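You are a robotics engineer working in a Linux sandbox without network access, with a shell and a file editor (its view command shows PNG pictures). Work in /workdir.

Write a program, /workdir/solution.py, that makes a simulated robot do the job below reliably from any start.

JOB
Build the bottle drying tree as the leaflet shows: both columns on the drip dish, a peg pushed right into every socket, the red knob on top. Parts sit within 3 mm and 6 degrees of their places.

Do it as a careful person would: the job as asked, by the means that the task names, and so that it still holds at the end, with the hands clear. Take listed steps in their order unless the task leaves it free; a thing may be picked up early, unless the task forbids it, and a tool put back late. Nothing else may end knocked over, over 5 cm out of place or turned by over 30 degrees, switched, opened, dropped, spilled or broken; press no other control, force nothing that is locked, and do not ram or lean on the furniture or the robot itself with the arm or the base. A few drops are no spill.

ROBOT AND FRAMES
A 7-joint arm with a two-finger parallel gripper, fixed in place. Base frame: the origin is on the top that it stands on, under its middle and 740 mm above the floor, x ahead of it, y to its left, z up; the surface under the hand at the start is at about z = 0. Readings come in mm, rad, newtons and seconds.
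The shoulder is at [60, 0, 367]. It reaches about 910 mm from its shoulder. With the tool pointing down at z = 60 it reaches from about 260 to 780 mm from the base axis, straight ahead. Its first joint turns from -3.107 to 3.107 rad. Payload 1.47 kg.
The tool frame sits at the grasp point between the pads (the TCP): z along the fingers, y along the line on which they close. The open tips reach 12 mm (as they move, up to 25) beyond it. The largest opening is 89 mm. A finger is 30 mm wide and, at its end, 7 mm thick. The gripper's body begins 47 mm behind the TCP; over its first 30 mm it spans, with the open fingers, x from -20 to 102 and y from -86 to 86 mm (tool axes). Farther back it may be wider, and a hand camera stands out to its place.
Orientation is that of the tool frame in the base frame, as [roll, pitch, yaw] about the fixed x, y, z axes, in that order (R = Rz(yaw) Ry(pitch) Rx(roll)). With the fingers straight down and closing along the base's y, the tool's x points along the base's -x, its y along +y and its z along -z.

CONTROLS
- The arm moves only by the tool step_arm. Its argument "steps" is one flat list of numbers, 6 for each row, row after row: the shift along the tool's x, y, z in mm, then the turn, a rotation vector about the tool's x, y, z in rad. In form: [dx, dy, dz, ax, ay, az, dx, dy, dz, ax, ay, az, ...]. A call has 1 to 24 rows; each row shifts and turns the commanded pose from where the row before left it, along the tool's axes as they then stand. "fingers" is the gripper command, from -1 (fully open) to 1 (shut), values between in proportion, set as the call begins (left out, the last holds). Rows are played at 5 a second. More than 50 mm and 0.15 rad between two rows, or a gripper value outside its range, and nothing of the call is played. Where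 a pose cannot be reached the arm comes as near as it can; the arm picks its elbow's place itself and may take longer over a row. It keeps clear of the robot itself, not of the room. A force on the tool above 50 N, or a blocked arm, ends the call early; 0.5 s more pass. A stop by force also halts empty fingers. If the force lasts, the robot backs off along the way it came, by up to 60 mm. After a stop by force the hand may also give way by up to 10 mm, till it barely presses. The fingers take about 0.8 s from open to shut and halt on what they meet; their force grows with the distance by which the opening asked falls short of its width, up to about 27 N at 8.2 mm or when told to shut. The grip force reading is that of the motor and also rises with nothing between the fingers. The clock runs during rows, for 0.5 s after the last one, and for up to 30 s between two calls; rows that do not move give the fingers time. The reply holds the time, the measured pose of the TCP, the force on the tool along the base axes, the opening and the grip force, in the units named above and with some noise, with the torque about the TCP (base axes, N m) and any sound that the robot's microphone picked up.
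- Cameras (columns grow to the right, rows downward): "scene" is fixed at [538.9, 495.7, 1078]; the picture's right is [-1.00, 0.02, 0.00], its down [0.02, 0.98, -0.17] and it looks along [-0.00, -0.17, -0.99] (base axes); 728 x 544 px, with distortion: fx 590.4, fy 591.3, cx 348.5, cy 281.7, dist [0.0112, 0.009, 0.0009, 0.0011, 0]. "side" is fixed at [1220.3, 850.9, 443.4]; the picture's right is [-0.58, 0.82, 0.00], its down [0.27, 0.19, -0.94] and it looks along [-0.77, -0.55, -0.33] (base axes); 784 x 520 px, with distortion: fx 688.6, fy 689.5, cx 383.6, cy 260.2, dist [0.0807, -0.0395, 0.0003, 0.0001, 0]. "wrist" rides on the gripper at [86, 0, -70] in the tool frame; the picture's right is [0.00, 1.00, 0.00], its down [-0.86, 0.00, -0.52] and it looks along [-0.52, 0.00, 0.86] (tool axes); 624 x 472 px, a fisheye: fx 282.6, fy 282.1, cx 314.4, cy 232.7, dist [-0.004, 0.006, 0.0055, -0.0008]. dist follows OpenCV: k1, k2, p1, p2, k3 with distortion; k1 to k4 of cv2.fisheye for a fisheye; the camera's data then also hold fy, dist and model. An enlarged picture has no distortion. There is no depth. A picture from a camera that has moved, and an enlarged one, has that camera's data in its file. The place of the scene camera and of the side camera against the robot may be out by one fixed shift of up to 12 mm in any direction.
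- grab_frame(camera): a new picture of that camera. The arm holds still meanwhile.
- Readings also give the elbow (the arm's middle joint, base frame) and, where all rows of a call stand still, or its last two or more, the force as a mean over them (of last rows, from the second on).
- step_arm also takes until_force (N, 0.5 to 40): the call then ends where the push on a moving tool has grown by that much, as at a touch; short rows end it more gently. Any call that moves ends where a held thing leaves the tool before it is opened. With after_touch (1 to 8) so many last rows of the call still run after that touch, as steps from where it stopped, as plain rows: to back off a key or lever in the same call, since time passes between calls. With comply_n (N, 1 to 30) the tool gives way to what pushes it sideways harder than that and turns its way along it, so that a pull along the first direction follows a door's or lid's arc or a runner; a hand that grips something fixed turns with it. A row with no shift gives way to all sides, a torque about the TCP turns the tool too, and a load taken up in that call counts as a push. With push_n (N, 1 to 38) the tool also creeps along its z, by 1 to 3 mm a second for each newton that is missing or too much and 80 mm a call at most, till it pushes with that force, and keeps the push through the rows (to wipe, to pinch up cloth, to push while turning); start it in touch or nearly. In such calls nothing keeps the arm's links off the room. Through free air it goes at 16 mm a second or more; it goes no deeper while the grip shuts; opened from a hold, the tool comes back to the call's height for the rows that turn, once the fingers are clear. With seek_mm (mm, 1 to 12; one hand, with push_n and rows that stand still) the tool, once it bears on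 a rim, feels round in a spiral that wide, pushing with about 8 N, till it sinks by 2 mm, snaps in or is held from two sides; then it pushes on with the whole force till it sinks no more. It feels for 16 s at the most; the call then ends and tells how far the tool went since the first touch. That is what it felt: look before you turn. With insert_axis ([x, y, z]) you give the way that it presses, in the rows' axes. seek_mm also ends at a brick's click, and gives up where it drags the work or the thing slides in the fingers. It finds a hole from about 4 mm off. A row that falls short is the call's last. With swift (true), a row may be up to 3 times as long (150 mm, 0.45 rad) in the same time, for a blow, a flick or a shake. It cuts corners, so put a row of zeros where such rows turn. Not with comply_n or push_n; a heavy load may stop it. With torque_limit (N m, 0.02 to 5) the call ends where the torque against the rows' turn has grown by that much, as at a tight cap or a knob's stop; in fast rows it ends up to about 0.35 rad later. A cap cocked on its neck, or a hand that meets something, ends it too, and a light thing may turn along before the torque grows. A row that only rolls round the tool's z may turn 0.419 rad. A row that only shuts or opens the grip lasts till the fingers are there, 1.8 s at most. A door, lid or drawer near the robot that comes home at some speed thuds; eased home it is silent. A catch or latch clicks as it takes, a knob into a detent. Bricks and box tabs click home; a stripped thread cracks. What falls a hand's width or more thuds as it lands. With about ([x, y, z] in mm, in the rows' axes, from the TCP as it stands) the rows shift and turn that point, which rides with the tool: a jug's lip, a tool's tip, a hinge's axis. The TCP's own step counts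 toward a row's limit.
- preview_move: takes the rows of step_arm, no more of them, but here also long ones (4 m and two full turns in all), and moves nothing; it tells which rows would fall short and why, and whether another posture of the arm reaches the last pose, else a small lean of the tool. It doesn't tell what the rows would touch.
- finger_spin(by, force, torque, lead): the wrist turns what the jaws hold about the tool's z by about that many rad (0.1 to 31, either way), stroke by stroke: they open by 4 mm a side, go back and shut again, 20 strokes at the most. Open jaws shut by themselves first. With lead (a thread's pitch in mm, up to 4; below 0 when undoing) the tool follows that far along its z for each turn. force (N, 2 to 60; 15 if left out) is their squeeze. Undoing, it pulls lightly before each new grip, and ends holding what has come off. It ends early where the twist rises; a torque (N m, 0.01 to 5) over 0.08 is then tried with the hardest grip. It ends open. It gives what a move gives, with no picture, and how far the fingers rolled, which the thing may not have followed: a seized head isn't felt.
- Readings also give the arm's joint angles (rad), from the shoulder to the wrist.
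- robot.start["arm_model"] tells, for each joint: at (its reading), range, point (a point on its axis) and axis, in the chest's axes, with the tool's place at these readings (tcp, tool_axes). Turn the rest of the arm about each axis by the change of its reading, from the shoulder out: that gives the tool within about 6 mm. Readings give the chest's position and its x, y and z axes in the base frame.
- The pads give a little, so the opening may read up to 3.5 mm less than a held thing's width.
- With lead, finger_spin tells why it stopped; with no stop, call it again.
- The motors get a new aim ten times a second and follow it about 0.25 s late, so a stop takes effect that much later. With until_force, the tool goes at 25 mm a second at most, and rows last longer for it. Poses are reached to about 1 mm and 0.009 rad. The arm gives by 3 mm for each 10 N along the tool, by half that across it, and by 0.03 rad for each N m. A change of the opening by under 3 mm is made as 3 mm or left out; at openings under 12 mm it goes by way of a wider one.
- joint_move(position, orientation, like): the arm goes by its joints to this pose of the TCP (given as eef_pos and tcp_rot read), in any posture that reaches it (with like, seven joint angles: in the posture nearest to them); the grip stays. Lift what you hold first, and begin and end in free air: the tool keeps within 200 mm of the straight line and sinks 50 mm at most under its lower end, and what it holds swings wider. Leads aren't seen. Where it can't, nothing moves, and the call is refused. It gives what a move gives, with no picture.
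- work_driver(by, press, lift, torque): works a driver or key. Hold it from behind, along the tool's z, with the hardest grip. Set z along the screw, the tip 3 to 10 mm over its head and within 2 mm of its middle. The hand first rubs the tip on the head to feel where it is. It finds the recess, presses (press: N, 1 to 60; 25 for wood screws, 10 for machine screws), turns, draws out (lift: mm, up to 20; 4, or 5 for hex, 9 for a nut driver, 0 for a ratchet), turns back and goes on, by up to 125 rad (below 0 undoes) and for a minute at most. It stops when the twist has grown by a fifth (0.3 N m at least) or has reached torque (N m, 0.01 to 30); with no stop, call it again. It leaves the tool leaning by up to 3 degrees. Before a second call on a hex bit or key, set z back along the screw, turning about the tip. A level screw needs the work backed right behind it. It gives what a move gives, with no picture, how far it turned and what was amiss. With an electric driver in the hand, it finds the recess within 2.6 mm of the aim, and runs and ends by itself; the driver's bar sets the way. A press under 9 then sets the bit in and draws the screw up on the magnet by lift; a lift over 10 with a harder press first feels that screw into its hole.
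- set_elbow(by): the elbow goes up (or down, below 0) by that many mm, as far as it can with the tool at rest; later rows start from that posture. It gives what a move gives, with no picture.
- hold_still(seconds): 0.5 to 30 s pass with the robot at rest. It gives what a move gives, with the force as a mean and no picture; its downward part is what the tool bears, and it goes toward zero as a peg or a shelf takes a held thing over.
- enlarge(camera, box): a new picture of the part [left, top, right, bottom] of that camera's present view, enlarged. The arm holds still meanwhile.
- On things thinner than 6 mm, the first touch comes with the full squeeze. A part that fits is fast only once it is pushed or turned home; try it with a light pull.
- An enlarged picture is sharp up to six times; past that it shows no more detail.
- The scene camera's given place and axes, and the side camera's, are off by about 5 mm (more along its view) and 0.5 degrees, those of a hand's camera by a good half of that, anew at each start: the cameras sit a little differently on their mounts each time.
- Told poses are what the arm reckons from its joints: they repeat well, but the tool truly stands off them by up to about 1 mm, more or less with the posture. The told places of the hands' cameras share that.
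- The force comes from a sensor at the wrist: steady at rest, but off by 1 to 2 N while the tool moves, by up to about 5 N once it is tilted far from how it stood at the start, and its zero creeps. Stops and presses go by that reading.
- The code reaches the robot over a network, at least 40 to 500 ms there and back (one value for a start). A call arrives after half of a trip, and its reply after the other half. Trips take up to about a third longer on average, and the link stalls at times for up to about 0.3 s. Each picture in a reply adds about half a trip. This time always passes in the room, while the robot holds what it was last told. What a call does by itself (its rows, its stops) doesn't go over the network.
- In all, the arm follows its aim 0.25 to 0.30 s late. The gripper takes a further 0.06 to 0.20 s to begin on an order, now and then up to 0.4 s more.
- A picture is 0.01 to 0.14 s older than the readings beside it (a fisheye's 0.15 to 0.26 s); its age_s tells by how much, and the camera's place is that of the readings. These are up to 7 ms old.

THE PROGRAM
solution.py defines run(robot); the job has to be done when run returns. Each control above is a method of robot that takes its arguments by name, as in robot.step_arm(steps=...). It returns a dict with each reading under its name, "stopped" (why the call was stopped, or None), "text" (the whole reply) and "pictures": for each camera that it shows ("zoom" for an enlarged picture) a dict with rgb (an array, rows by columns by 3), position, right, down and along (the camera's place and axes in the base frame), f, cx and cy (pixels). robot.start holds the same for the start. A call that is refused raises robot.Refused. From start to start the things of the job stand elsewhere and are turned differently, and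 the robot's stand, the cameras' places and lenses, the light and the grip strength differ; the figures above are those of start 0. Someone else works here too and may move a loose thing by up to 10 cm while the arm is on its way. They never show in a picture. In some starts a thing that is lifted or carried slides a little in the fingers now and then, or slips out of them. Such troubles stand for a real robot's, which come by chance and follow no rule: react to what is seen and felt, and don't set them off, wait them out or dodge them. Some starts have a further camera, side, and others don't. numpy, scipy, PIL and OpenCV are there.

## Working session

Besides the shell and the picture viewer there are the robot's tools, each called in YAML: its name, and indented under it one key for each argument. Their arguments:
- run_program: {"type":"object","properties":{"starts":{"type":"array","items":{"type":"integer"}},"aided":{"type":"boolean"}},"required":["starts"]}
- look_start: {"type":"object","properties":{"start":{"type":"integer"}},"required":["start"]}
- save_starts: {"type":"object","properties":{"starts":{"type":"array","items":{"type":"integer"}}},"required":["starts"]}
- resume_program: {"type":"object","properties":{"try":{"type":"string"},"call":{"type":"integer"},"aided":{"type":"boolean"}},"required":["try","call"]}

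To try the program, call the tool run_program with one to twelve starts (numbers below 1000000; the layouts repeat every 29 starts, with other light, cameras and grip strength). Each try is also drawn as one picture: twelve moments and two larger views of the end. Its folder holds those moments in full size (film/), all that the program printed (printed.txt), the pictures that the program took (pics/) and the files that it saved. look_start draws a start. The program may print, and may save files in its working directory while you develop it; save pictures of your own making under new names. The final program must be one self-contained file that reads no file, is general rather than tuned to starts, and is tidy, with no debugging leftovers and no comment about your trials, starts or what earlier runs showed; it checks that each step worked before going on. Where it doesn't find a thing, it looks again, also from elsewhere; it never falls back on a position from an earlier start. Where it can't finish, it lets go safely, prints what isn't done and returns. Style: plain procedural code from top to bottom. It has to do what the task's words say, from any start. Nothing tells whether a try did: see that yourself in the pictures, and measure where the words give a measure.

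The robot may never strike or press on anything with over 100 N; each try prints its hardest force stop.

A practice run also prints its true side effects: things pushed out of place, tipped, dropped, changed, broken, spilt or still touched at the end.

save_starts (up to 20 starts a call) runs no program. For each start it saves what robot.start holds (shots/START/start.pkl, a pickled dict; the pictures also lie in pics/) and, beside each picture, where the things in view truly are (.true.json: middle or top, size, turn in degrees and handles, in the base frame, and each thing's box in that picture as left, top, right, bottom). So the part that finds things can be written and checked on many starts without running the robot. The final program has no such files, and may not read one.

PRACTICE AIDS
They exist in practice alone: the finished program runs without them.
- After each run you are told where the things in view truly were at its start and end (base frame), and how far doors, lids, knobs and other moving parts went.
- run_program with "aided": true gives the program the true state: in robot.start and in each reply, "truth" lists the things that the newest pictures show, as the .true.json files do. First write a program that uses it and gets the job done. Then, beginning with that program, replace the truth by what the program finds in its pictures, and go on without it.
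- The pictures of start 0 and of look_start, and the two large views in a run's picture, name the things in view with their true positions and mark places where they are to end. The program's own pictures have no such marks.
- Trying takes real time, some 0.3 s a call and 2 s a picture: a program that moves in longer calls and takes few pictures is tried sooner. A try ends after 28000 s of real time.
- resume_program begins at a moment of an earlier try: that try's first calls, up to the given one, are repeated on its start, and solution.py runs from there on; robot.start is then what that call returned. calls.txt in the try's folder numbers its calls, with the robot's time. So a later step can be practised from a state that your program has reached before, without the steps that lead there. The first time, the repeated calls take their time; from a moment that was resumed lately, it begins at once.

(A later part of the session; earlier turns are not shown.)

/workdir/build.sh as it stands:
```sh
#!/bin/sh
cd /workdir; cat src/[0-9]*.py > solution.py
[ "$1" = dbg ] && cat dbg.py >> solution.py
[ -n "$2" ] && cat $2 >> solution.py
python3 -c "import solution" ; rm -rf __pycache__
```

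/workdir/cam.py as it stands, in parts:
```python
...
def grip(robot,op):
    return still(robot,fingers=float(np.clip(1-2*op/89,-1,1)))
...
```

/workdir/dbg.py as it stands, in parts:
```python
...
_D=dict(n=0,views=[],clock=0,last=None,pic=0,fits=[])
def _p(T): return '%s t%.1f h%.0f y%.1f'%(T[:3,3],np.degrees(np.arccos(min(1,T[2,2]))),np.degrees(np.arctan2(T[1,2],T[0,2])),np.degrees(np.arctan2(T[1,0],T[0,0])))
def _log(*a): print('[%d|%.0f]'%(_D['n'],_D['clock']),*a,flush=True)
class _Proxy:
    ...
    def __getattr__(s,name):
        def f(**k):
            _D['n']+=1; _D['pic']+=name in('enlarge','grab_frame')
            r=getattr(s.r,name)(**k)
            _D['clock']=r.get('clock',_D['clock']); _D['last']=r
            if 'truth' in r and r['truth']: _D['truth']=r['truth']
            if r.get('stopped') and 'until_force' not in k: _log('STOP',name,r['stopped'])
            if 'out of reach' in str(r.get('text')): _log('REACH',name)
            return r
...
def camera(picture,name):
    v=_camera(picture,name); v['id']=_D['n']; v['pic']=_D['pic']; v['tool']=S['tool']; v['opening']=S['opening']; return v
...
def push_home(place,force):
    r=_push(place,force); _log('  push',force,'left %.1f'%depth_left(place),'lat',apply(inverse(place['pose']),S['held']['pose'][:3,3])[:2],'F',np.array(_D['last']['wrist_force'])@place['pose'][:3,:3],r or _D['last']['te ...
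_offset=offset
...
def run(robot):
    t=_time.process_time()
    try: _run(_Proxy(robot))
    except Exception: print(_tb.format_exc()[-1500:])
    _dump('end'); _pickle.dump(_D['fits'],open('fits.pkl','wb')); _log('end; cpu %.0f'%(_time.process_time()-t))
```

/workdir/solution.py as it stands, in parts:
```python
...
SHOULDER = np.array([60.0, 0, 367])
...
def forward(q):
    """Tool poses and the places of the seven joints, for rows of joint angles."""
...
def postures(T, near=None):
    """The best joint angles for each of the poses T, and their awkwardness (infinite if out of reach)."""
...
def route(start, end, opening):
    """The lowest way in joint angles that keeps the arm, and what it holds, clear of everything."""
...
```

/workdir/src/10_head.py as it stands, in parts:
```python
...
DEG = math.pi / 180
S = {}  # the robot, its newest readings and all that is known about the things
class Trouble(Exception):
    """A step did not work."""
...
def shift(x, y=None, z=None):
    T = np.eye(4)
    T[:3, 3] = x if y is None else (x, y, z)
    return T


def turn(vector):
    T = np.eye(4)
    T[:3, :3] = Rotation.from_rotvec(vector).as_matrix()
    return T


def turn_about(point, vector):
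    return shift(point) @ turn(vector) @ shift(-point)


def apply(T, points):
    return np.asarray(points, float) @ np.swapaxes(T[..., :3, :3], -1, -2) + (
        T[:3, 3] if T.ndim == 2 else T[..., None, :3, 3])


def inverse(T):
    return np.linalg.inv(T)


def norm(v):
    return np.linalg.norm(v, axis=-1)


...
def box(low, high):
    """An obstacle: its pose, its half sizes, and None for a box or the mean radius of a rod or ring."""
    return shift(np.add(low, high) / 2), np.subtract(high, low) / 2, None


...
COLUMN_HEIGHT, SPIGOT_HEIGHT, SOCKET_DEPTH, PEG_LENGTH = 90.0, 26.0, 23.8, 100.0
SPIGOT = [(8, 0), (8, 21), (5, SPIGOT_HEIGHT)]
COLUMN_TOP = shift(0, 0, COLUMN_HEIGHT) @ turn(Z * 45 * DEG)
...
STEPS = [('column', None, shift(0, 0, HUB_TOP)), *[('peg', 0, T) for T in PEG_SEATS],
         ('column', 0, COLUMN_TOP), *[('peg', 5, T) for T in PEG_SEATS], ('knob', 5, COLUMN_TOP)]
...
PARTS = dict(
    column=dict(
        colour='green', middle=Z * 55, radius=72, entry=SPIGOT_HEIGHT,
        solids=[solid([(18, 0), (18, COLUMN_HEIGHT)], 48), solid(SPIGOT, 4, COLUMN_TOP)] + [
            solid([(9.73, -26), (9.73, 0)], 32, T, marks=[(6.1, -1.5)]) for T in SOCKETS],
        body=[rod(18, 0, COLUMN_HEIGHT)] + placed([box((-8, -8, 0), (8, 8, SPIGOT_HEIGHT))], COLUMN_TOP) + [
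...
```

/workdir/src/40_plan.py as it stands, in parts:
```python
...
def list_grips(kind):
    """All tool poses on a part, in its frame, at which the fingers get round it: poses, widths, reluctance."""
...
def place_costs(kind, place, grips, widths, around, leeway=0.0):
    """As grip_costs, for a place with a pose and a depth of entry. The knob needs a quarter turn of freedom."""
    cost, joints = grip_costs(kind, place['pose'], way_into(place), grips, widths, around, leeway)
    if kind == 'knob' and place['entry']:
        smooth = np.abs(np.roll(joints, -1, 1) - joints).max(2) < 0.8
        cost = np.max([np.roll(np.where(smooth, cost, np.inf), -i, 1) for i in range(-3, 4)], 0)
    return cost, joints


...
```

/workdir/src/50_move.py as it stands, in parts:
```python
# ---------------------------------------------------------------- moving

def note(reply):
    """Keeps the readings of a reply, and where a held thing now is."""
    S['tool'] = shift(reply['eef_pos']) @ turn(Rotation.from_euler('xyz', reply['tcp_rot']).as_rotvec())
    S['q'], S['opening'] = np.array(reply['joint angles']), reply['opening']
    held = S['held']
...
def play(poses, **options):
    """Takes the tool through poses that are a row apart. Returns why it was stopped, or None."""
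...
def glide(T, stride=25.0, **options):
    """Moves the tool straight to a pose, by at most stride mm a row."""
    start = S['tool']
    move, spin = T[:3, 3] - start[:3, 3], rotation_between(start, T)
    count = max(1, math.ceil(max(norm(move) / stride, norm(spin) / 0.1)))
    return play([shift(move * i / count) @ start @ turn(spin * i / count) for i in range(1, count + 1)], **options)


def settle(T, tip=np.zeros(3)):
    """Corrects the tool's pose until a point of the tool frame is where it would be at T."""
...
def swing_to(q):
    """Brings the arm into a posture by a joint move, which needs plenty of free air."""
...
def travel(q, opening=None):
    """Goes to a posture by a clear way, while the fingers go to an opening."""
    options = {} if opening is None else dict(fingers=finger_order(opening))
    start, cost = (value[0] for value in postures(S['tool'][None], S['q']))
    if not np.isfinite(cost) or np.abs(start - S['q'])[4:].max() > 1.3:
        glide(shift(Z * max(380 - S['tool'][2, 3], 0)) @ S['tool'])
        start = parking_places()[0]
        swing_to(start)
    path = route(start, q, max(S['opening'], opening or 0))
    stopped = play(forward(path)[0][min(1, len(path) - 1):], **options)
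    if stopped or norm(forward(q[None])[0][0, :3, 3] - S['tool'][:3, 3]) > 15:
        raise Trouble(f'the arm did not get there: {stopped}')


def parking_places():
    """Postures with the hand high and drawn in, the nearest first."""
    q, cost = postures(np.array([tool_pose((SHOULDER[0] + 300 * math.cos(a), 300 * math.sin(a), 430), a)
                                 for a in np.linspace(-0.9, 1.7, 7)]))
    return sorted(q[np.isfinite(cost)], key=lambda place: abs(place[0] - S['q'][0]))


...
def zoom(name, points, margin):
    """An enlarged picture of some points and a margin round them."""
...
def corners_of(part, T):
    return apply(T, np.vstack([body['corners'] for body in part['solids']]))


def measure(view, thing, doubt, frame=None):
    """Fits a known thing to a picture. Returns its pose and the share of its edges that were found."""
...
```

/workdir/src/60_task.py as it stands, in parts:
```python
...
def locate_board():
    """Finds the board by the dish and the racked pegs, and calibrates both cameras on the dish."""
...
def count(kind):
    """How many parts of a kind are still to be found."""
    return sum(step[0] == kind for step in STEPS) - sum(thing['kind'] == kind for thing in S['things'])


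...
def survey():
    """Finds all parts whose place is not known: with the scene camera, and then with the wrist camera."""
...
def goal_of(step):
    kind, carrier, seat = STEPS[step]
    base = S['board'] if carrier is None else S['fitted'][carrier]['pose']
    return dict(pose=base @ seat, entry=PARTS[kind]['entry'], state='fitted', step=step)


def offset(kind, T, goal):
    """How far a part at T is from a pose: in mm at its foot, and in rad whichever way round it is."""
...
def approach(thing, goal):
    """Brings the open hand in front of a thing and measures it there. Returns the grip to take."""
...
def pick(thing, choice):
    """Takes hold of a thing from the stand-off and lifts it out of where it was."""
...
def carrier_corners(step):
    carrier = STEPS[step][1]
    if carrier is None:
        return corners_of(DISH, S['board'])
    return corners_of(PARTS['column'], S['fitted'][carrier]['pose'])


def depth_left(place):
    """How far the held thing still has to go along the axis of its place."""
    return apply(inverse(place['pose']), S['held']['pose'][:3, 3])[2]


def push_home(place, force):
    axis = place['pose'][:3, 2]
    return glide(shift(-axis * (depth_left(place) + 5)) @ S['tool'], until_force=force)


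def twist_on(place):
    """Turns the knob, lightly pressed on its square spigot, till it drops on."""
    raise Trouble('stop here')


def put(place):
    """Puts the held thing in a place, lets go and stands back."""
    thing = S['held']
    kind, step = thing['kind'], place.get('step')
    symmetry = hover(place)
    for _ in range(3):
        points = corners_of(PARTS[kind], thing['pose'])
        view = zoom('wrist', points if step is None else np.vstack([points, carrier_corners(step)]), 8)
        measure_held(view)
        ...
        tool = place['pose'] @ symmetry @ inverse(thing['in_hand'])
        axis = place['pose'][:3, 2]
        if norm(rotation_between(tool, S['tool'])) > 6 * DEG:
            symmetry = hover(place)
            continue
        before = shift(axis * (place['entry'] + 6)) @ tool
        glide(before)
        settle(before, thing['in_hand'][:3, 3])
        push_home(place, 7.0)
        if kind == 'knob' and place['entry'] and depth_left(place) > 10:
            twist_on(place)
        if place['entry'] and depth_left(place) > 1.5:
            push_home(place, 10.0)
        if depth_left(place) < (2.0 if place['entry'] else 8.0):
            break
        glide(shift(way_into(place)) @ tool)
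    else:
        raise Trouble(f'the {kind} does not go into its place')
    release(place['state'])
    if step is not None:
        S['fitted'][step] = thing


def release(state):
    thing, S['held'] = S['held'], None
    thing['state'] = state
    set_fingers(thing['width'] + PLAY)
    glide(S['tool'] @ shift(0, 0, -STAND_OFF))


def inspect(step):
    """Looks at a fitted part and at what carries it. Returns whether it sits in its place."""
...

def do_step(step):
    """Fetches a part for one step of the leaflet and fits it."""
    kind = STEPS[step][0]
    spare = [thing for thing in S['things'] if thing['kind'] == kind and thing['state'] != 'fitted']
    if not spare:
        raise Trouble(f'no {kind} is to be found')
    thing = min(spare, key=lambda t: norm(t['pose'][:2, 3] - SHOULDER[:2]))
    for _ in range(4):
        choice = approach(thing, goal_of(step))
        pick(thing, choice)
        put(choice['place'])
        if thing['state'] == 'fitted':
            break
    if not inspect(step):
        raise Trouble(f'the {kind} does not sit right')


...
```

View /workdir/runs/012_start0/film.png

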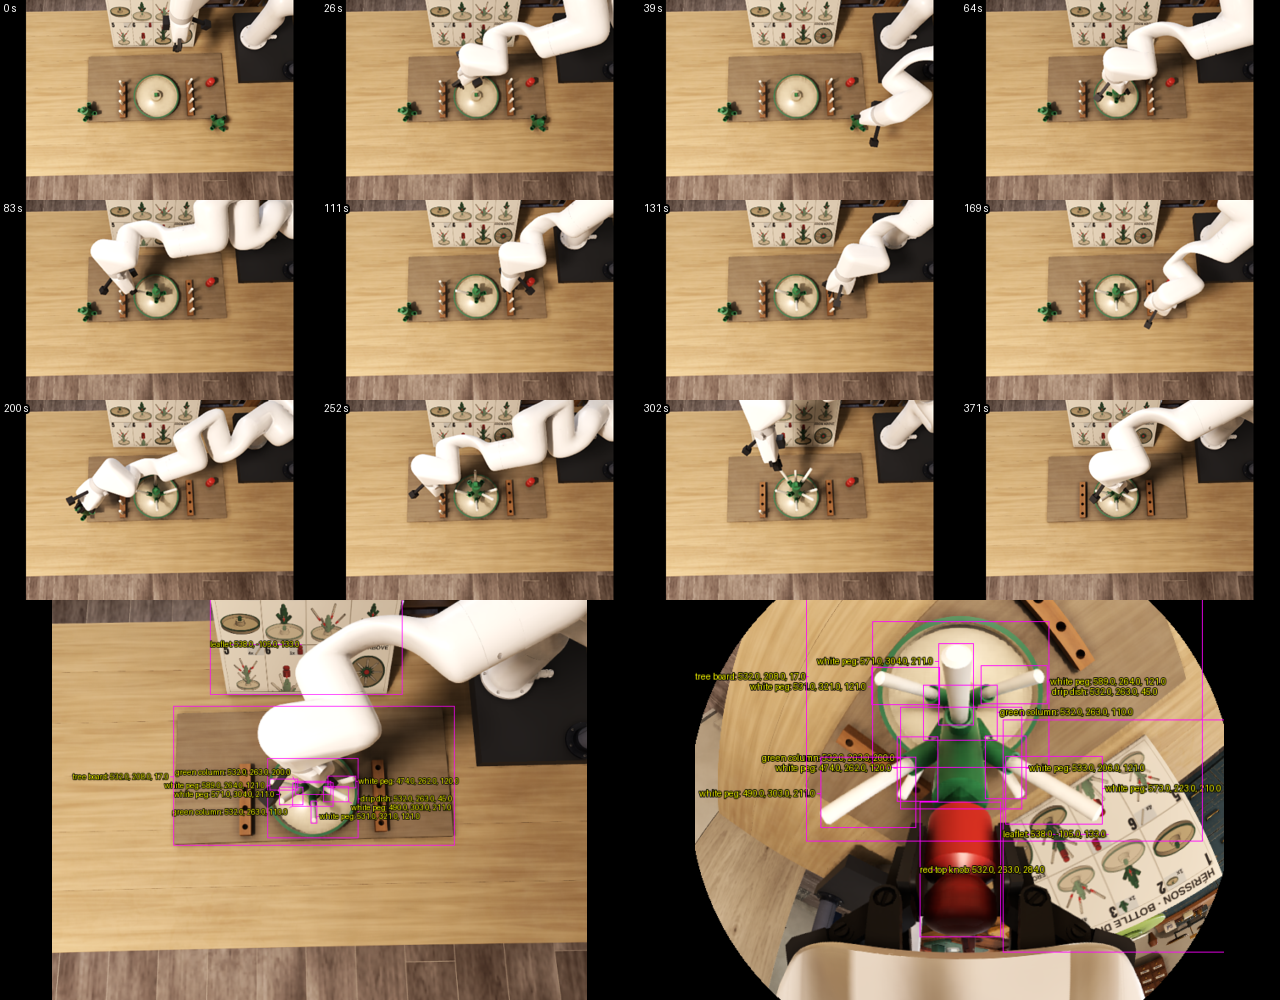

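```bash
cd /workdir
cat > mkres.py <<'E'
import sys,base64,os,zlib
st=base64.b64encode(zlib.compress(open(sys.argv[1],'rb').read())).decode()
run=os.path.dirname(sys.argv[1])
import pickle,json,glob,cv2
pics={}
for n in('scene','wrist'):
    d=json.load(open(f'{run}/pics/000_{n}.json')); pics[n]=d; d['shape']=cv2.imread(f'{run}/pics/000_{n}.png').shape
open('res.py','w').write(f'''
import base64,zlib
def _run(robot):
    S.clear(); S.update(_pickle.loads(zlib.decompress(base64.b64decode("{st}"))))
    P={pics!r}
    for d in P.values(): d['rgb']=np.zeros(d['shape'],np.uint8)
    robot.start=dict(robot.start,pictures=P)
    S.update(robot=robot,grips={{kind: list_grips(kind) for kind in PARTS}})
    if 'eef_pos' in robot.start: note(robot.start)
    body(robot)
'''+open(sys.argv[2]).read())
os.system('./build.sh dbg res.py')
E
cat runs/012_start0/pics/000_wrist.json; tail -3 runs/012_start0/calls.txt
cat > b1.py <<'E'
def body(robot):
    place=goal_of(10); P=place['pose']; ax=P[:3,2]
    def spun(T,a): return turn_about(P[:3,3],ax*a)@T
    T0=S['tool']
    for a in range(-45,46,9):
        glide(shift(ax*(24-depth_left(place)))@S['tool'])
        glide(shift(ax*3.5)@spun(T0,a*DEG))
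        glide(shift(-ax*14)@S['tool'],stride=1.0,until_force=3.0)
        r=robot.hold_still(seconds=.5); note(r)
        print(a,'left %.2f'%depth_left(place),'F',r['mean force'],'T',r['ft_torque'])
    glide(shift(ax*(24-depth_left(place)))@S['tool'])
    glide(shift(ax*3.5)@spun(T0,-30*DEG))
    glide(shift(-ax*14)@S['tool'],until_force=3.0)
    axt=S['tool'][:3,:3].T@ax; about=apply(inverse(S['tool']),S['held']['pose'][:3,3])
    for i in range(8):
        r=robot.step_arm(steps=[0,0,0,*(axt*2*DEG).tolist()]*6,about=about.tolist(),push_n=4,insert_axis=(-axt).tolist(),torque_limit=0.15); note(r)
        print('turn %.1f'%np.degrees(Rotation.from_matrix(S['tool'][:3,:3]@T0[:3,:3].T).as_rotvec()@ax),'left %.2f'%depth_left(place),r['wrist_force'],r['ft_torque'],r['stopped'])
        if depth_left(place)<15: break
    print(r['text'])
E
python3 mkres.py runs/012_start0/state_end.pkl b1.py
```

```text
{"position": [366.0, 99.8, 385.7], "right": [-0.001, 1.0, 0.0], "down": [0.8562, 0.0009, 0.5167], "along": [0.5167, 0.0005, -0.8562], "f": 282.6, "cx": 314.4, "cy": 232.7, "fy": 282.1, "dist": [-0.004, 0.006, 0.0055, -0.0008], "model": "fisheye", "age_s": 0.214}212 368.4 s step_arm
213 369.5 s step_arm
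214 371.1 s step_arm
```

resume_program:
  try: "runs/012_start0"
  call: 214

```text
start 0: the program ran to its end; ended at 451 s after 55 calls; force stops 0; side effects: bt knob is still touched; picture: runs/013_start0/film.png
truly, at the start (base frame, mm): drip dish middle [532.0, 263.0, 45.0], turned -179.0 degrees; green column middle [861.0, 337.0, 70.0], turned 78.0 degrees; white peg middle [696.0, 345.0, 62.0], turned -179.0 degrees; white peg middle [696.0, 299.0, 62.0], turned -179.0 degrees; white peg middle [697.0, 253.0, 62.0], turned -179.0 degrees; white peg middle [697.0, 207.0, 62.0], turned -179.0 degrees; green column middle [242.0, 403.0, 58.0], turned 38.0 degrees; white peg middle [366.0, 342.0, 62.0], turned -179.0 degrees; white peg middle [366.0, 296.0, 62.0], turned -179.0 degrees; white peg middle [367.0, 250.0, 62.0], turned -179.0 degrees; white peg middle [367.0, 204.0, 62.0], turned -179.0 degrees; red top knob middle [263.0, 200.0, 43.0], turned -68.0 degrees; leaflet middle [538.0, -105.0, 133.0], turned 179.0 degrees; tree board middle [532.0, 208.0, 17.0], turned -179.0 degrees
truly, at the end (base frame, mm): drip dish middle [532.0, 263.0, 45.0], turned -179.0 degrees; green column middle [532.0, 263.0, 200.0], turned 141.0 degrees; white peg middle [568.0, 308.0, 210.0], turned -114.0 degrees; white peg middle [577.0, 227.0, 210.0], turned 100.0 degrees; white peg middle [496.0, 218.0, 211.0], turned 114.0 degrees; white peg middle [487.0, 299.0, 211.0], turned -120.0 degrees; green column middle [532.0, 263.0, 110.0], turned 3.0 degrees; white peg middle [535.0, 206.0, 121.0], turned 94.0 degrees; white peg middle [474.0, 260.0, 121.0], turned 169.0 degrees; white peg middle [528.0, 321.0, 121.0], turned 141.0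 degrees; white peg middle [589.0, 267.0, 121.0], turned 88.0 degrees; red top knob middle [532.0, 263.0, 279.0], turned -81.0 degrees; tree board middle [532.0, 208.0, 17.0], turned -179.0 degrees; leaflet middle [538.0, -105.0, 133.0], turned 179.0 degrees
7 left 22.84 F [0.16, 0.25, 0.82] T [-0.05, 0.06, -0.01]
36 left 22.94 F [0.37, -0.04, 0.63] T [-0.02, 0.06, -0.02]
45 left 22.76 F [0.32, 0.33, 0.66] T [-0.02, 0.07, -0.01]
turn -18.0 left 20.25 [0.8, 0.6, 2.2] [-0.06, 0.05, 0.01] None
turn -6.0 left 16.36 [0.8, 0.6, 0.7] [-0.04, 0.03, -0.02] None
[50|446] STOP step_arm stopped in row 3: the torque grew by the amount asked; the commanded pose is now the measured one
turn -4.0 left 15.65 [0.6, 0.5, 1.0] [0.03, 0.03, -0.18] stopped in row 3: the torque grew by the amount asked; the commanded pose is now the measured one
[51|447] STOP step_arm stopped in row 3: the torque grew by the amount asked; the commanded pose is now the measured one
turn -3.5 left 15.64 [0.1, 0.4, 0.7] [-0.01, 0.04, -0.24] stopped in row 3: the torque grew by the amount asked; the commanded pose is now the measured one
[52|448] STOP step_arm stopped in row 3: the torque grew by the amount asked; the commanded pose is now the measured one
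turn -3.1 left 15.64 [0.2, 0.2, 1.2] [-0.04, 0.03, -0.18] stopped in row 3: the torque grew by the amount asked; the commanded pose is now the measured one
[53|449] STOP step_arm stopped in row 2: the torque grew by the amount asked; the commanded pose is now the measured one
turn -2.9 left 15.64 [0.1, 0.3, 0.9] [-0.05, 0.02, -0.23] stopped in row 2: the torque grew by the amount asked; the commanded pose is now the measured one
[54|450] STOP step_arm stopped in row 2: the torque grew by the amount asked; the commanded pose is now the measured one
turn -2.3 left 15.64 [0.2, 0.3, 0.8] [-0.05, 0.04, -0.32] stopped in row 2: the torque grew by the amount asked; the commanded pose is now the measured one
[55|451] STOP step_arm stopped in row 2: the torque grew by the amount asked; the commanded pose is now the measured one
turn -1.8 left 15.64 [0.3, 0.6, 1.1] [-0.06, 0.01, -0.26] stopped in row 2: the torque grew by the amount asked; the commanded pose is now the measured one
clock: 450.9
eef_pos: [534.0, 265.3, 283.6]
tcp_rot: [-3.14, 0.178, 0.761]
wrist_force: [0.3, 0.6, 1.1]
ft_torque: [-0.06, 0.01, -0.26]
opening: 35.5
gripper_force: 26.6
joint angles: [0.81, 0.442, -0.349, 1.583, 0.103, 1.314, -0.316]
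elbow: [190.0, 111.0, 611.1]
joints allow a turn about the tool's z of: [3.84, -2.793]
chest position: [0.2, -0.1, 366.9]
chest axes: [[1.0, 0.0, 0.0], [0.0, 1.0, 0.0], [0.0, 0.0, 1.0]]
stopped in row 2: the torque grew by the amount asked; the commanded pose is now the measured one
[55|451] end; cpu 0
```

```bash
cd /workdir; head -12 runs/013_start0/printed.txt
```

```text
-45 left 22.65 F [0.04, 0.46, 0.7] T [-0.06, -0.02, 0.01]
-36 left 22.34 F [0.34, 0.67, 0.69] T [-0.1, 0.02, 0.02]
-27 left 21.34 F [0.19, 0.5, 0.52] T [-0.1, 0.07, 0.01]
-18 left 20.16 F [0.5, 0.53, 0.66] T [-0.12, 0.07, 0.02]
-9 left 10.45 F [0.21, 0.49, -0.07] T [-0.06, 0.01, 0.0]
0 left 20.75 F [0.64, 0.16, 0.52] T [-0.04, 0.06, -0.01]
9 left 21.84 F [0.3, 0.54, 0.51] T [-0.07, 0.07, -0.01]
18 left 22.56 F [0.76, 0.58, 0.7] T [-0.05, 0.08, -0.02]
27 left 22.84 F [0.16, 0.25, 0.82] T [-0.05, 0.06, -0.01]
36 left 22.94 F [0.37, -0.04, 0.63] T [-0.02, 0.06, -0.02]
45 left 22.76 F [0.32, 0.33, 0.66] T [-0.02, 0.07, -0.01]
turn -18.0 left 20.25 [0.8, 0.6, 2.2] [-0.06, 0.05, 0.01] None
```

```bash
cd /workdir && python3 - <<'E'
p='src/60_task.py'; s=open(p).read()
a=s.index('def twist_on(place):'); b=s.index('def put(place):')
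s=s[:a]+'''def feel_for_square(place, above):
    """Turns the knob till its square hole goes over the spigot.

    The hole is hidden, but the nearer it is to fitting, the deeper the knob sinks on the spigot's bevel."""
    foot, axis = place['pose'][:3, 3], place['pose'][:3, 2]
    guesses, angles, depths = np.arange(-45, 45, 0.25) * DEG, [], []
    for attempt, aside in enumerate(np.array([0, 30, -30, 10, -10, 0, 0, 4, -4, 0]) * DEG):
        angle = aside
        if attempt > 2:
            miss = np.array(angles) - guesses[:, None]
            rest = np.array(depths) + 15 / (np.abs(np.cos(miss)) + np.abs(np.sin(miss)))
            best = guesses[np.abs(rest - np.median(rest, axis=1, keepdims=True)).sum(1).argmin()]
            angle = best + aside
        tool = turn_about(foot, axis * angle) @ above
        glide(shift(axis * (place['entry'] + 1 - depth_left(place))) @ S['tool'])
        glide(tool)
        settle(tool, S['held']['in_hand'][:3, 3])
        glide(shift(axis * (15 - depth_left(place))) @ S['tool'], stride=1.0, until_force=3.0)
        if depth_left(place) < 17:
            return
        angles.append(angle)
        depths.append(depth_left(place))


'''+s[b:]
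s=s.replace('''        push_home(place, 7.0)
        if kind == 'knob' and place['entry'] and depth_left(place) > 10:
            twist_on(place)
''','''        if kind == 'knob' and place['entry']:
            feel_for_square(place, shift(axis * (place['entry'] + 1)) @ tool)
        push_home(place, 7.0)
''')
open(p,'w').write(s)
E
cat > b1.py <<'E'
def body(robot):
    place=goal_of(10); P=place['pose']; ax=P[:3,2]
    feel_for_square(place,shift(ax*(27-depth_left(place)))@S['tool'])
    push_home(place,7.)
    T0=S['tool']
    def pic():
        v=zoom('wrist',np.vstack([carrier_corners(1),carrier_corners(10)]),8)
        for c in (0,5): S['fitted'][c]['pose']=measure(v,S['fitted'][c],[1,1,.5,.01,.01,.06])[0]
    def ang(): return np.degrees(Rotation.from_matrix(S['tool'][:3,:3]@T0[:3,:3].T).as_rotvec()@ax)
    pic()
    for sgn in(1,-1):
        axt=S['tool'][:3,:3].T@ax; about=apply(inverse(S['tool']),S['held']['pose'][:3,3])
        r=robot.step_arm(steps=[0,0,0,*(sgn*axt*1*DEG).tolist()]*22,about=about.tolist(),torque_limit=0.15); note(r)
        print('turn %.1f'%ang(),'left %.2f'%depth_left(place),r['wrist_force'],r['ft_torque'],r['stopped'])
        pic()
    for i in range(7):
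        glide(turn_about(P[:3,3],ax*2*DEG)@S['tool']); print('turn %.1f'%ang(),_D['last']['ft_torque']); pic()
E
python3 mkres.py runs/012_start0/state_end.pkl b1.py
```

```text
(no output)
```

resume_program:
  try: "runs/012_start0"
  call: 214

```text
start 0: the program ran to its end; ended at 440 s after 50 calls; force stops 0; side effects: bt knob is still touched; picture: runs/014_start0/film.png
truly, at the start (base frame, mm): drip dish middle [532.0, 263.0, 45.0], turned -179.0 degrees; green column middle [861.0, 337.0, 70.0], turned 78.0 degrees; white peg middle [696.0, 345.0, 62.0], turned -179.0 degrees; white peg middle [696.0, 299.0, 62.0], turned -179.0 degrees; white peg middle [697.0, 253.0, 62.0], turned -179.0 degrees; white peg middle [697.0, 207.0, 62.0], turned -179.0 degrees; green column middle [242.0, 403.0, 58.0], turned 38.0 degrees; white peg middle [366.0, 342.0, 62.0], turned -179.0 degrees; white peg middle [366.0, 296.0, 62.0], turned -179.0 degrees; white peg middle [367.0, 250.0, 62.0], turned -179.0 degrees; white peg middle [367.0, 204.0, 62.0], turned -179.0 degrees; red top knob middle [263.0, 200.0, 43.0], turned -68.0 degrees; leaflet middle [538.0, -105.0, 133.0], turned 179.0 degrees; tree board middle [532.0, 208.0, 17.0], turned -179.0 degrees
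truly, at the end (base frame, mm): drip dish middle [532.0, 263.0, 45.0], turned -179.0 degrees; green column middle [532.0, 263.0, 200.0], turned 140.0 degrees; white peg middle [569.0, 307.0, 210.0], turned -115.0 degrees; white peg middle [576.0, 226.0, 210.0], turned 99.0 degrees; white peg middle [495.0, 219.0, 211.0], turned 113.0 degrees; white peg middle [488.0, 301.0, 211.0], turned -122.0 degrees; green column middle [532.0, 263.0, 110.0], turned 3.0 degrees; white peg middle [534.0, 206.0, 121.0], turned 93.0 degrees; white peg middle [474.0, 261.0, 121.0], turned 168.0 degrees; white peg middle [529.0, 321.0, 121.0], turned 140.0 degrees; white peg middle [589.0, 266.0, 121.0], turned 86.0 degrees; red top knob middle [532.0, 263.0, 263.0], turned -83.0 degrees; tree board middle [532.0, 208.0, 17.0], turned -179.0 degrees; leaflet middle [538.0, -105.0, 133.0], turned 179.0 degrees
 the measured one
turn 7.0 left -0.26 [0.2, 0.4, 0.7] [-0.06, 0.05, -0.13] stopped in row 9: the torque grew by the amount asked; the commanded pose is now the measured one
[34|423]   fit column wrist 34 0.59 [531.3 263.6  52.7] t0.3 h33 y3.2 moved [-0.1  0.2  0. ] 2.1deg
[34|423]   fit column wrist 34 0.70 [531.8 263.9 142.8] t0.1 h9 y140.7 moved [-0.2  0.4  0.1] 4.7deg
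[35|428] STOP step_arm stopped in row 17: the torque grew by the amount asked; the commanded pose is now the measured one
turn -7.9 left -0.26 [0.2, -0.2, 0.3] [0.01, 0.04, 0.16] stopped in row 17: the torque grew by the amount asked; the commanded pose is now the measured one
[36|428]   fit column wrist 36 0.57 [531.6 263.6  52.6] t0.1 h26 y-1.9 moved [ 0.3 -0.  -0.1] 5.1deg
[36|428]   fit column wrist 36 0.71 [531.8 263.8 142.5] t0.1 h-38 y130.2 moved [ 0.  -0.1 -0.3] 10.5deg
turn -6.1 [-0.01, 0.06, -0.01]
[38|429]   fit column wrist 38 0.60 [531.5 263.6  52.5] t0.1 h39 y-1.6 moved [-0.1  0.1 -0. ] 0.3deg
[38|429]   fit column wrist 38 0.71 [531.7 264.  142.6] t0.1 h-90 y131.0 moved [-0.1  0.1  0.1] 0.8deg
turn -3.9 [0.0, 0.04, -0.01]
[40|431]   fit column wrist 40 0.65 [531.4 263.5  52.5] t0.1 h-1 y-1.6 moved [-0.1 -0.2 -0. ] 0.1deg
[40|431]   fit column wrist 40 0.73 [531.7 263.7 142.7] t0.1 h-88 y131.1 moved [ 0.  -0.2  0.1] 0.1deg
turn -1.9 [-0.05, 0.07, 0.0]
[42|433]   fit column wrist 42 0.64 [531.2 263.6  52.6] t0.2 h-24 y-1.5 moved [-0.2  0.1  0. ] 0.1deg
[42|433]   fit column wrist 42 0.72 [531.8 263.8 142.8] t0.1 h-77 y131.9 moved [0.1 0.1 0.1] 0.9deg
turn 0.1 [-0.03, 0.05, -0.01]
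[44|434]   fit column wrist 44 0.65 [531.2 263.7  52.6] t0.2 h-34 y-1.5 moved [0.1 0.1 0. ] 0.0deg
[44|434]   fit column wrist 44 0.74 [531.9 263.9 142.8] t0.0 h7 y133.8 moved [ 0.1  0.  -0. ] 1.9deg
turn 2.3 [-0.1, 0.03, 0.0]
[46|436]   fit column wrist 46 0.76 [531.5 263.6  52.6] t0.3 h-38 y-0.2 moved [ 0.2 -0.1 -0. ] 1.3deg
[46|436]   fit column wrist 46 0.75 [532.1 263.7 142.9] t0.1 h29 y136.0 moved [ 0.2 -0.2  0.1] 2.2deg
turn 3.9 [-0.08, 0.05, -0.01]
[48|438]   fit column wrist 48 0.72 [531.5 263.5  52.6] t0.2 h-35 y0.7 moved [ 0.  -0.1  0. ] 0.9deg
[48|438]   fit column wrist 48 0.73 [532.  263.6 142.8] t0.1 h50 y137.7 moved [-0.1 -0.1 -0.1] 1.7deg
turn 6.1 [-0.02, 0.12, -0.03]
[50|439]   fit column wrist 50 0.62 [531.2 263.6  52.6] t0.2 h5 y2.8 moved [-0.3  0.1  0.1] 2.1deg
[50|439]   fit column wrist 50 0.71 [531.7 263.8 142.8] t0.1 h7 y139.9 moved [-0.3  0.2  0.1] 2.2deg
[50|439] end; cpu 4
```

```bash
cd /workdir; cut -c1-110 runs/014_start0/printed.txt
```

```text
[31|420]   push 7.0 left -0.1 lat [-0.7 -0.1] F [-0.2 -0.2  0.9] stopped in row 2: the force on the tool chang
[32|420]   fit column wrist 32 0.71 [531.4 263.4  52.6] t0.2 h34 y1.0 moved [-0.5 -0.1 -0. ] 0.7deg
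[32|420]   fit column wrist 32 0.74 [531.9 263.5 142.7] t0.1 h-20 y136.0 moved [ 0.4 -0.1  0.4] 0.4deg
[33|423] STOP step_arm stopped in row 9: the torque grew by the amount asked; the commanded pose is now the me
turn 7.0 left -0.26 [0.2, 0.4, 0.7] [-0.06, 0.05, -0.13] stopped in row 9: the torque grew by the amount asked
[34|423]   fit column wrist 34 0.59 [531.3 263.6  52.7] t0.3 h33 y3.2 moved [-0.1  0.2  0. ] 2.1deg
[34|423]   fit column wrist 34 0.70 [531.8 263.9 142.8] t0.1 h9 y140.7 moved [-0.2  0.4  0.1] 4.7deg
[35|428] STOP step_arm stopped in row 17: the torque grew by the amount asked; the commanded pose is now the m
turn -7.9 left -0.26 [0.2, -0.2, 0.3] [0.01, 0.04, 0.16] stopped in row 17: the torque grew by the amount aske
[36|428]   fit column wrist 36 0.57 [531.6 263.6  52.6] t0.1 h26 y-1.9 moved [ 0.3 -0.  -0.1] 5.1deg
[36|428]   fit column wrist 36 0.71 [531.8 263.8 142.5] t0.1 h-38 y130.2 moved [ 0.  -0.1 -0.3] 10.5deg
turn -6.1 [-0.01, 0.06, -0.01]
[38|429]   fit column wrist 38 0.60 [531.5 263.6  52.5] t0.1 h39 y-1.6 moved [-0.1  0.1 -0. ] 0.3deg
[38|429]   fit column wrist 38 0.71 [531.7 264.  142.6] t0.1 h-90 y131.0 moved [-0.1  0.1  0.1] 0.8deg
turn -3.9 [0.0, 0.04, -0.01]
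[40|431]   fit column wrist 40 0.65 [531.4 263.5  52.5] t0.1 h-1 y-1.6 moved [-0.1 -0.2 -0. ] 0.1deg
[40|431]   fit column wrist 40 0.73 [531.7 263.7 142.7] t0.1 h-88 y131.1 moved [ 0.  -0.2  0.1] 0.1deg
turn -1.9 [-0.05, 0.07, 0.0]
[42|433]   fit column wrist 42 0.64 [531.2 263.6  52.6] t0.2 h-24 y-1.5 moved [-0.2  0.1  0. ] 0.1deg
[42|433]   fit column wrist 42 0.72 [531.8 263.8 142.8] t0.1 h-77 y131.9 moved [0.1 0.1 0.1] 0.9deg
turn 0.1 [-0.03, 0.05, -0.01]
[44|434]   fit column wrist 44 0.65 [531.2 263.7  52.6] t0.2 h-34 y-1.5 moved [0.1 0.1 0. ] 0.0deg
[44|434]   fit column wrist 44 0.74 [531.9 263.9 142.8] t0.0 h7 y133.8 moved [ 0.1  0.  -0. ] 1.9deg
turn 2.3 [-0.1, 0.03, 0.0]
[46|436]   fit column wrist 46 0.76 [531.5 263.6  52.6] t0.3 h-38 y-0.2 moved [ 0.2 -0.1 -0. ] 1.3deg
[46|436]   fit column wrist 46 0.75 [532.1 263.7 142.9] t0.1 h29 y136.0 moved [ 0.2 -0.2  0.1] 2.2deg
turn 3.9 [-0.08, 0.05, -0.01]
[48|438]   fit column wrist 48 0.72 [531.5 263.5  52.6] t0.2 h-35 y0.7 moved [ 0.  -0.1  0. ] 0.9deg
[48|438]   fit column wrist 48 0.73 [532.  263.6 142.8] t0.1 h50 y137.7 moved [-0.1 -0.1 -0.1] 1.7deg
turn 6.1 [-0.02, 0.12, -0.03]
[50|439]   fit column wrist 50 0.62 [531.2 263.6  52.6] t0.2 h5 y2.8 moved [-0.3  0.1  0.1] 2.1deg
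[50|439]   fit column wrist 50 0.71 [531.7 263.8 142.8] t0.1 h7 y139.9 moved [-0.3  0.2  0.1] 2.2deg
[50|439] end; cpu 4
```

```bash
cd /workdir && python3 - <<'E'
p='src/50_move.py'; s=open(p).read()
a=s.index("    start, cost = (value[0] for value in postures(S['tool'][None], S['q']))"); b=s.index("    path = route(start")
s=s[:a]+'''    start, cost = (value[0] for value in postures(S['tool'][None], S['q']))
    if np.isfinite(cost) and norm(np.subtract(*forward(np.array([start, S['q']]))[1][:, 3])) > 70:
        note(S['robot'].set_elbow(by=200))
    if not np.isfinite(cost) or np.abs(start - S['q'])[4:].max() > 1.3:
        glide(shift(Z * max(HIGH - S['tool'][2, 3], 0)) @ S['tool'])
        start = parking_places()[0]
        swing_to(start)
'''+s[b:]
s=s.replace('''# ---------------------------------------------------------------- moving

''','''# ---------------------------------------------------------------- moving

HIGH = 400.0  # at this height the fingers are above everything on the table


''')
open(p,'w').write(s)

p='src/60_task.py'; s=open(p).read()
a=s.index('def do_step(step):')
s=s[:a]+'''def square_up(place):
    """Turns the columns to the middle of their play by the seated knob, if they are far from it."""
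    columns = [S['fitted'][step] for step in (0, 5)]
    view = zoom('wrist', np.vstack([corners_of(PARTS['column'], column['pose']) for column in columns]), 8)
    seen = [measure(view, column, [1, 1, 0.5, 0.01, 0.01, 0.04])[0] for column in columns]
    if max(offset('column', T, S['board'] @ turn(Z * a * DEG))[1] for T, a in zip(seen, (0, 45))) < 1.8 * DEG:
        return
    foot, axis, tool = place['pose'][:3, 3], place['pose'][:3, 2], S['tool']
    play([turn_about(foot, axis * a * DEG) @ tool for a in range(1, 16)], torque_limit=0.15)
    tool = turn_about(foot, -axis * 0.8 * DEG) @ S['tool']
    for plays in (5, 2, 3):
        glide(turn_about(foot, -axis * plays * YAW_PLAY) @ tool)


def next_part(kind):
    spare = [thing for thing in S['things'] if thing['kind'] == kind and thing['state'] != 'fitted']
    if not spare:
        raise Trouble(f'no {kind} is to be found')
    return min(spare, key=lambda t: norm(t['pose'][:2, 3] - SHOULDER[:2]) + 400 * t.get('failures', 0))


def do_step(step):
    """Fetches a part for one step of the leaflet and fits it, or puts it down for a better grip."""
    kind, place = STEPS[step][0], goal_of(step)
    if not S['held']:
        thing = next_part(kind)
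        choice = approach(thing, place)
        pick(thing, choice)
        place = choice['place']
    thing = S['held']
    put(place)
    if thing['state'] == 'fitted' and not inspect(step):
        thing['state'], S['fitted'][step] = 'racked', None
        raise Trouble(f'the {kind} does not sit right')


def run(robot):
    S.clear()
    S.update(robot=robot, correction=dict(scene=np.eye(4), wrist=np.eye(4)), board=None, things=[], missing=[],
             held=None, fitted=[None] * len(STEPS), unknown=[box((-2000, -2000, 0), (2000, 2000, 290))],
             grips={kind: list_grips(kind) for kind in PARTS})
    note(robot.start)
    S['mount'] = inverse(S['tool']) @ camera(robot.start['pictures']['wrist'], 'wrist')['told']
    glide(shift(Z * max(HIGH - S['tool'][2, 3], 0)) @ S['tool'], fingers=-1.0)
    troubles = 0
    while None in S['fitted'] and troubles < 4:
        try:
            if not S['things']:
                locate_board()
            if count('column') or count('knob') or count('peg'):
                survey()
            do_step(S['fitted'].index(None))
        except Trouble as trouble:
            print(trouble)
            troubles += 1
    if not S['held']:
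        travel(parking_places()[0], 89)
'''
s=s.replace('''    release(place['state'])
''','''    if kind == 'knob' and step is not None:
        square_up(place)
    release(place['state'])
''')
open(p,'w').write(s)
p='src/10_head.py'; s=open(p).read()
s=s.replace("SPIGOT = [(8, 0)","YAW_PLAY = 2.2 * DEG  # how far a part turns either way on a spigot\nSPIGOT = [(8, 0)")
open(p,'w').write(s)
p='dbg.py'; s=open(p).read()
s=s.replace("r or _D['last']['text'][-150:]); return r","bool(r)); return r")
s=s.replace("            if 'out of reach' in","            if name in('set_elbow','joint_move'): _log('  ',name,r['joint angles'])\n            if 'out of reach' in")
s=s.replace("if r.get('stopped') and 'until_force' not in k:","if r.get('stopped') and 'as much as was asked' not in r['stopped']:")
s=s.replace("    except Exception: print(_tb.format_exc()[-1500:])\n","    except Exception: print(_tb.format_exc()[-900:])\n")
s=s.replace("def _log(*a): print('[%d|%.0f]'%(_D['n'],_D['clock']),*a,flush=True)","""_f=open('log.txt','w') if __name__!='solution' or 1 else None
def _log(*a):
    print('[%d|%.0f]'%(_D['n'],_D['clock']),*a,flush=True,file=_f)
    if a[0] in('TROUBLE','STOP') or a[0].startswith('end'): print('[%d]'%_D['n'],*a)""")
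s=s.replace(" if __name__!='solution' or 1 else None","")
open(p,'w').write(s)
E
sed -i 's/python3 -c "import solution" ; rm -rf __pycache__/python3 -m py_compile solution.py; rm -rf __pycache__/' build.sh; ./build.sh dbg
```

```text
(no output)
```

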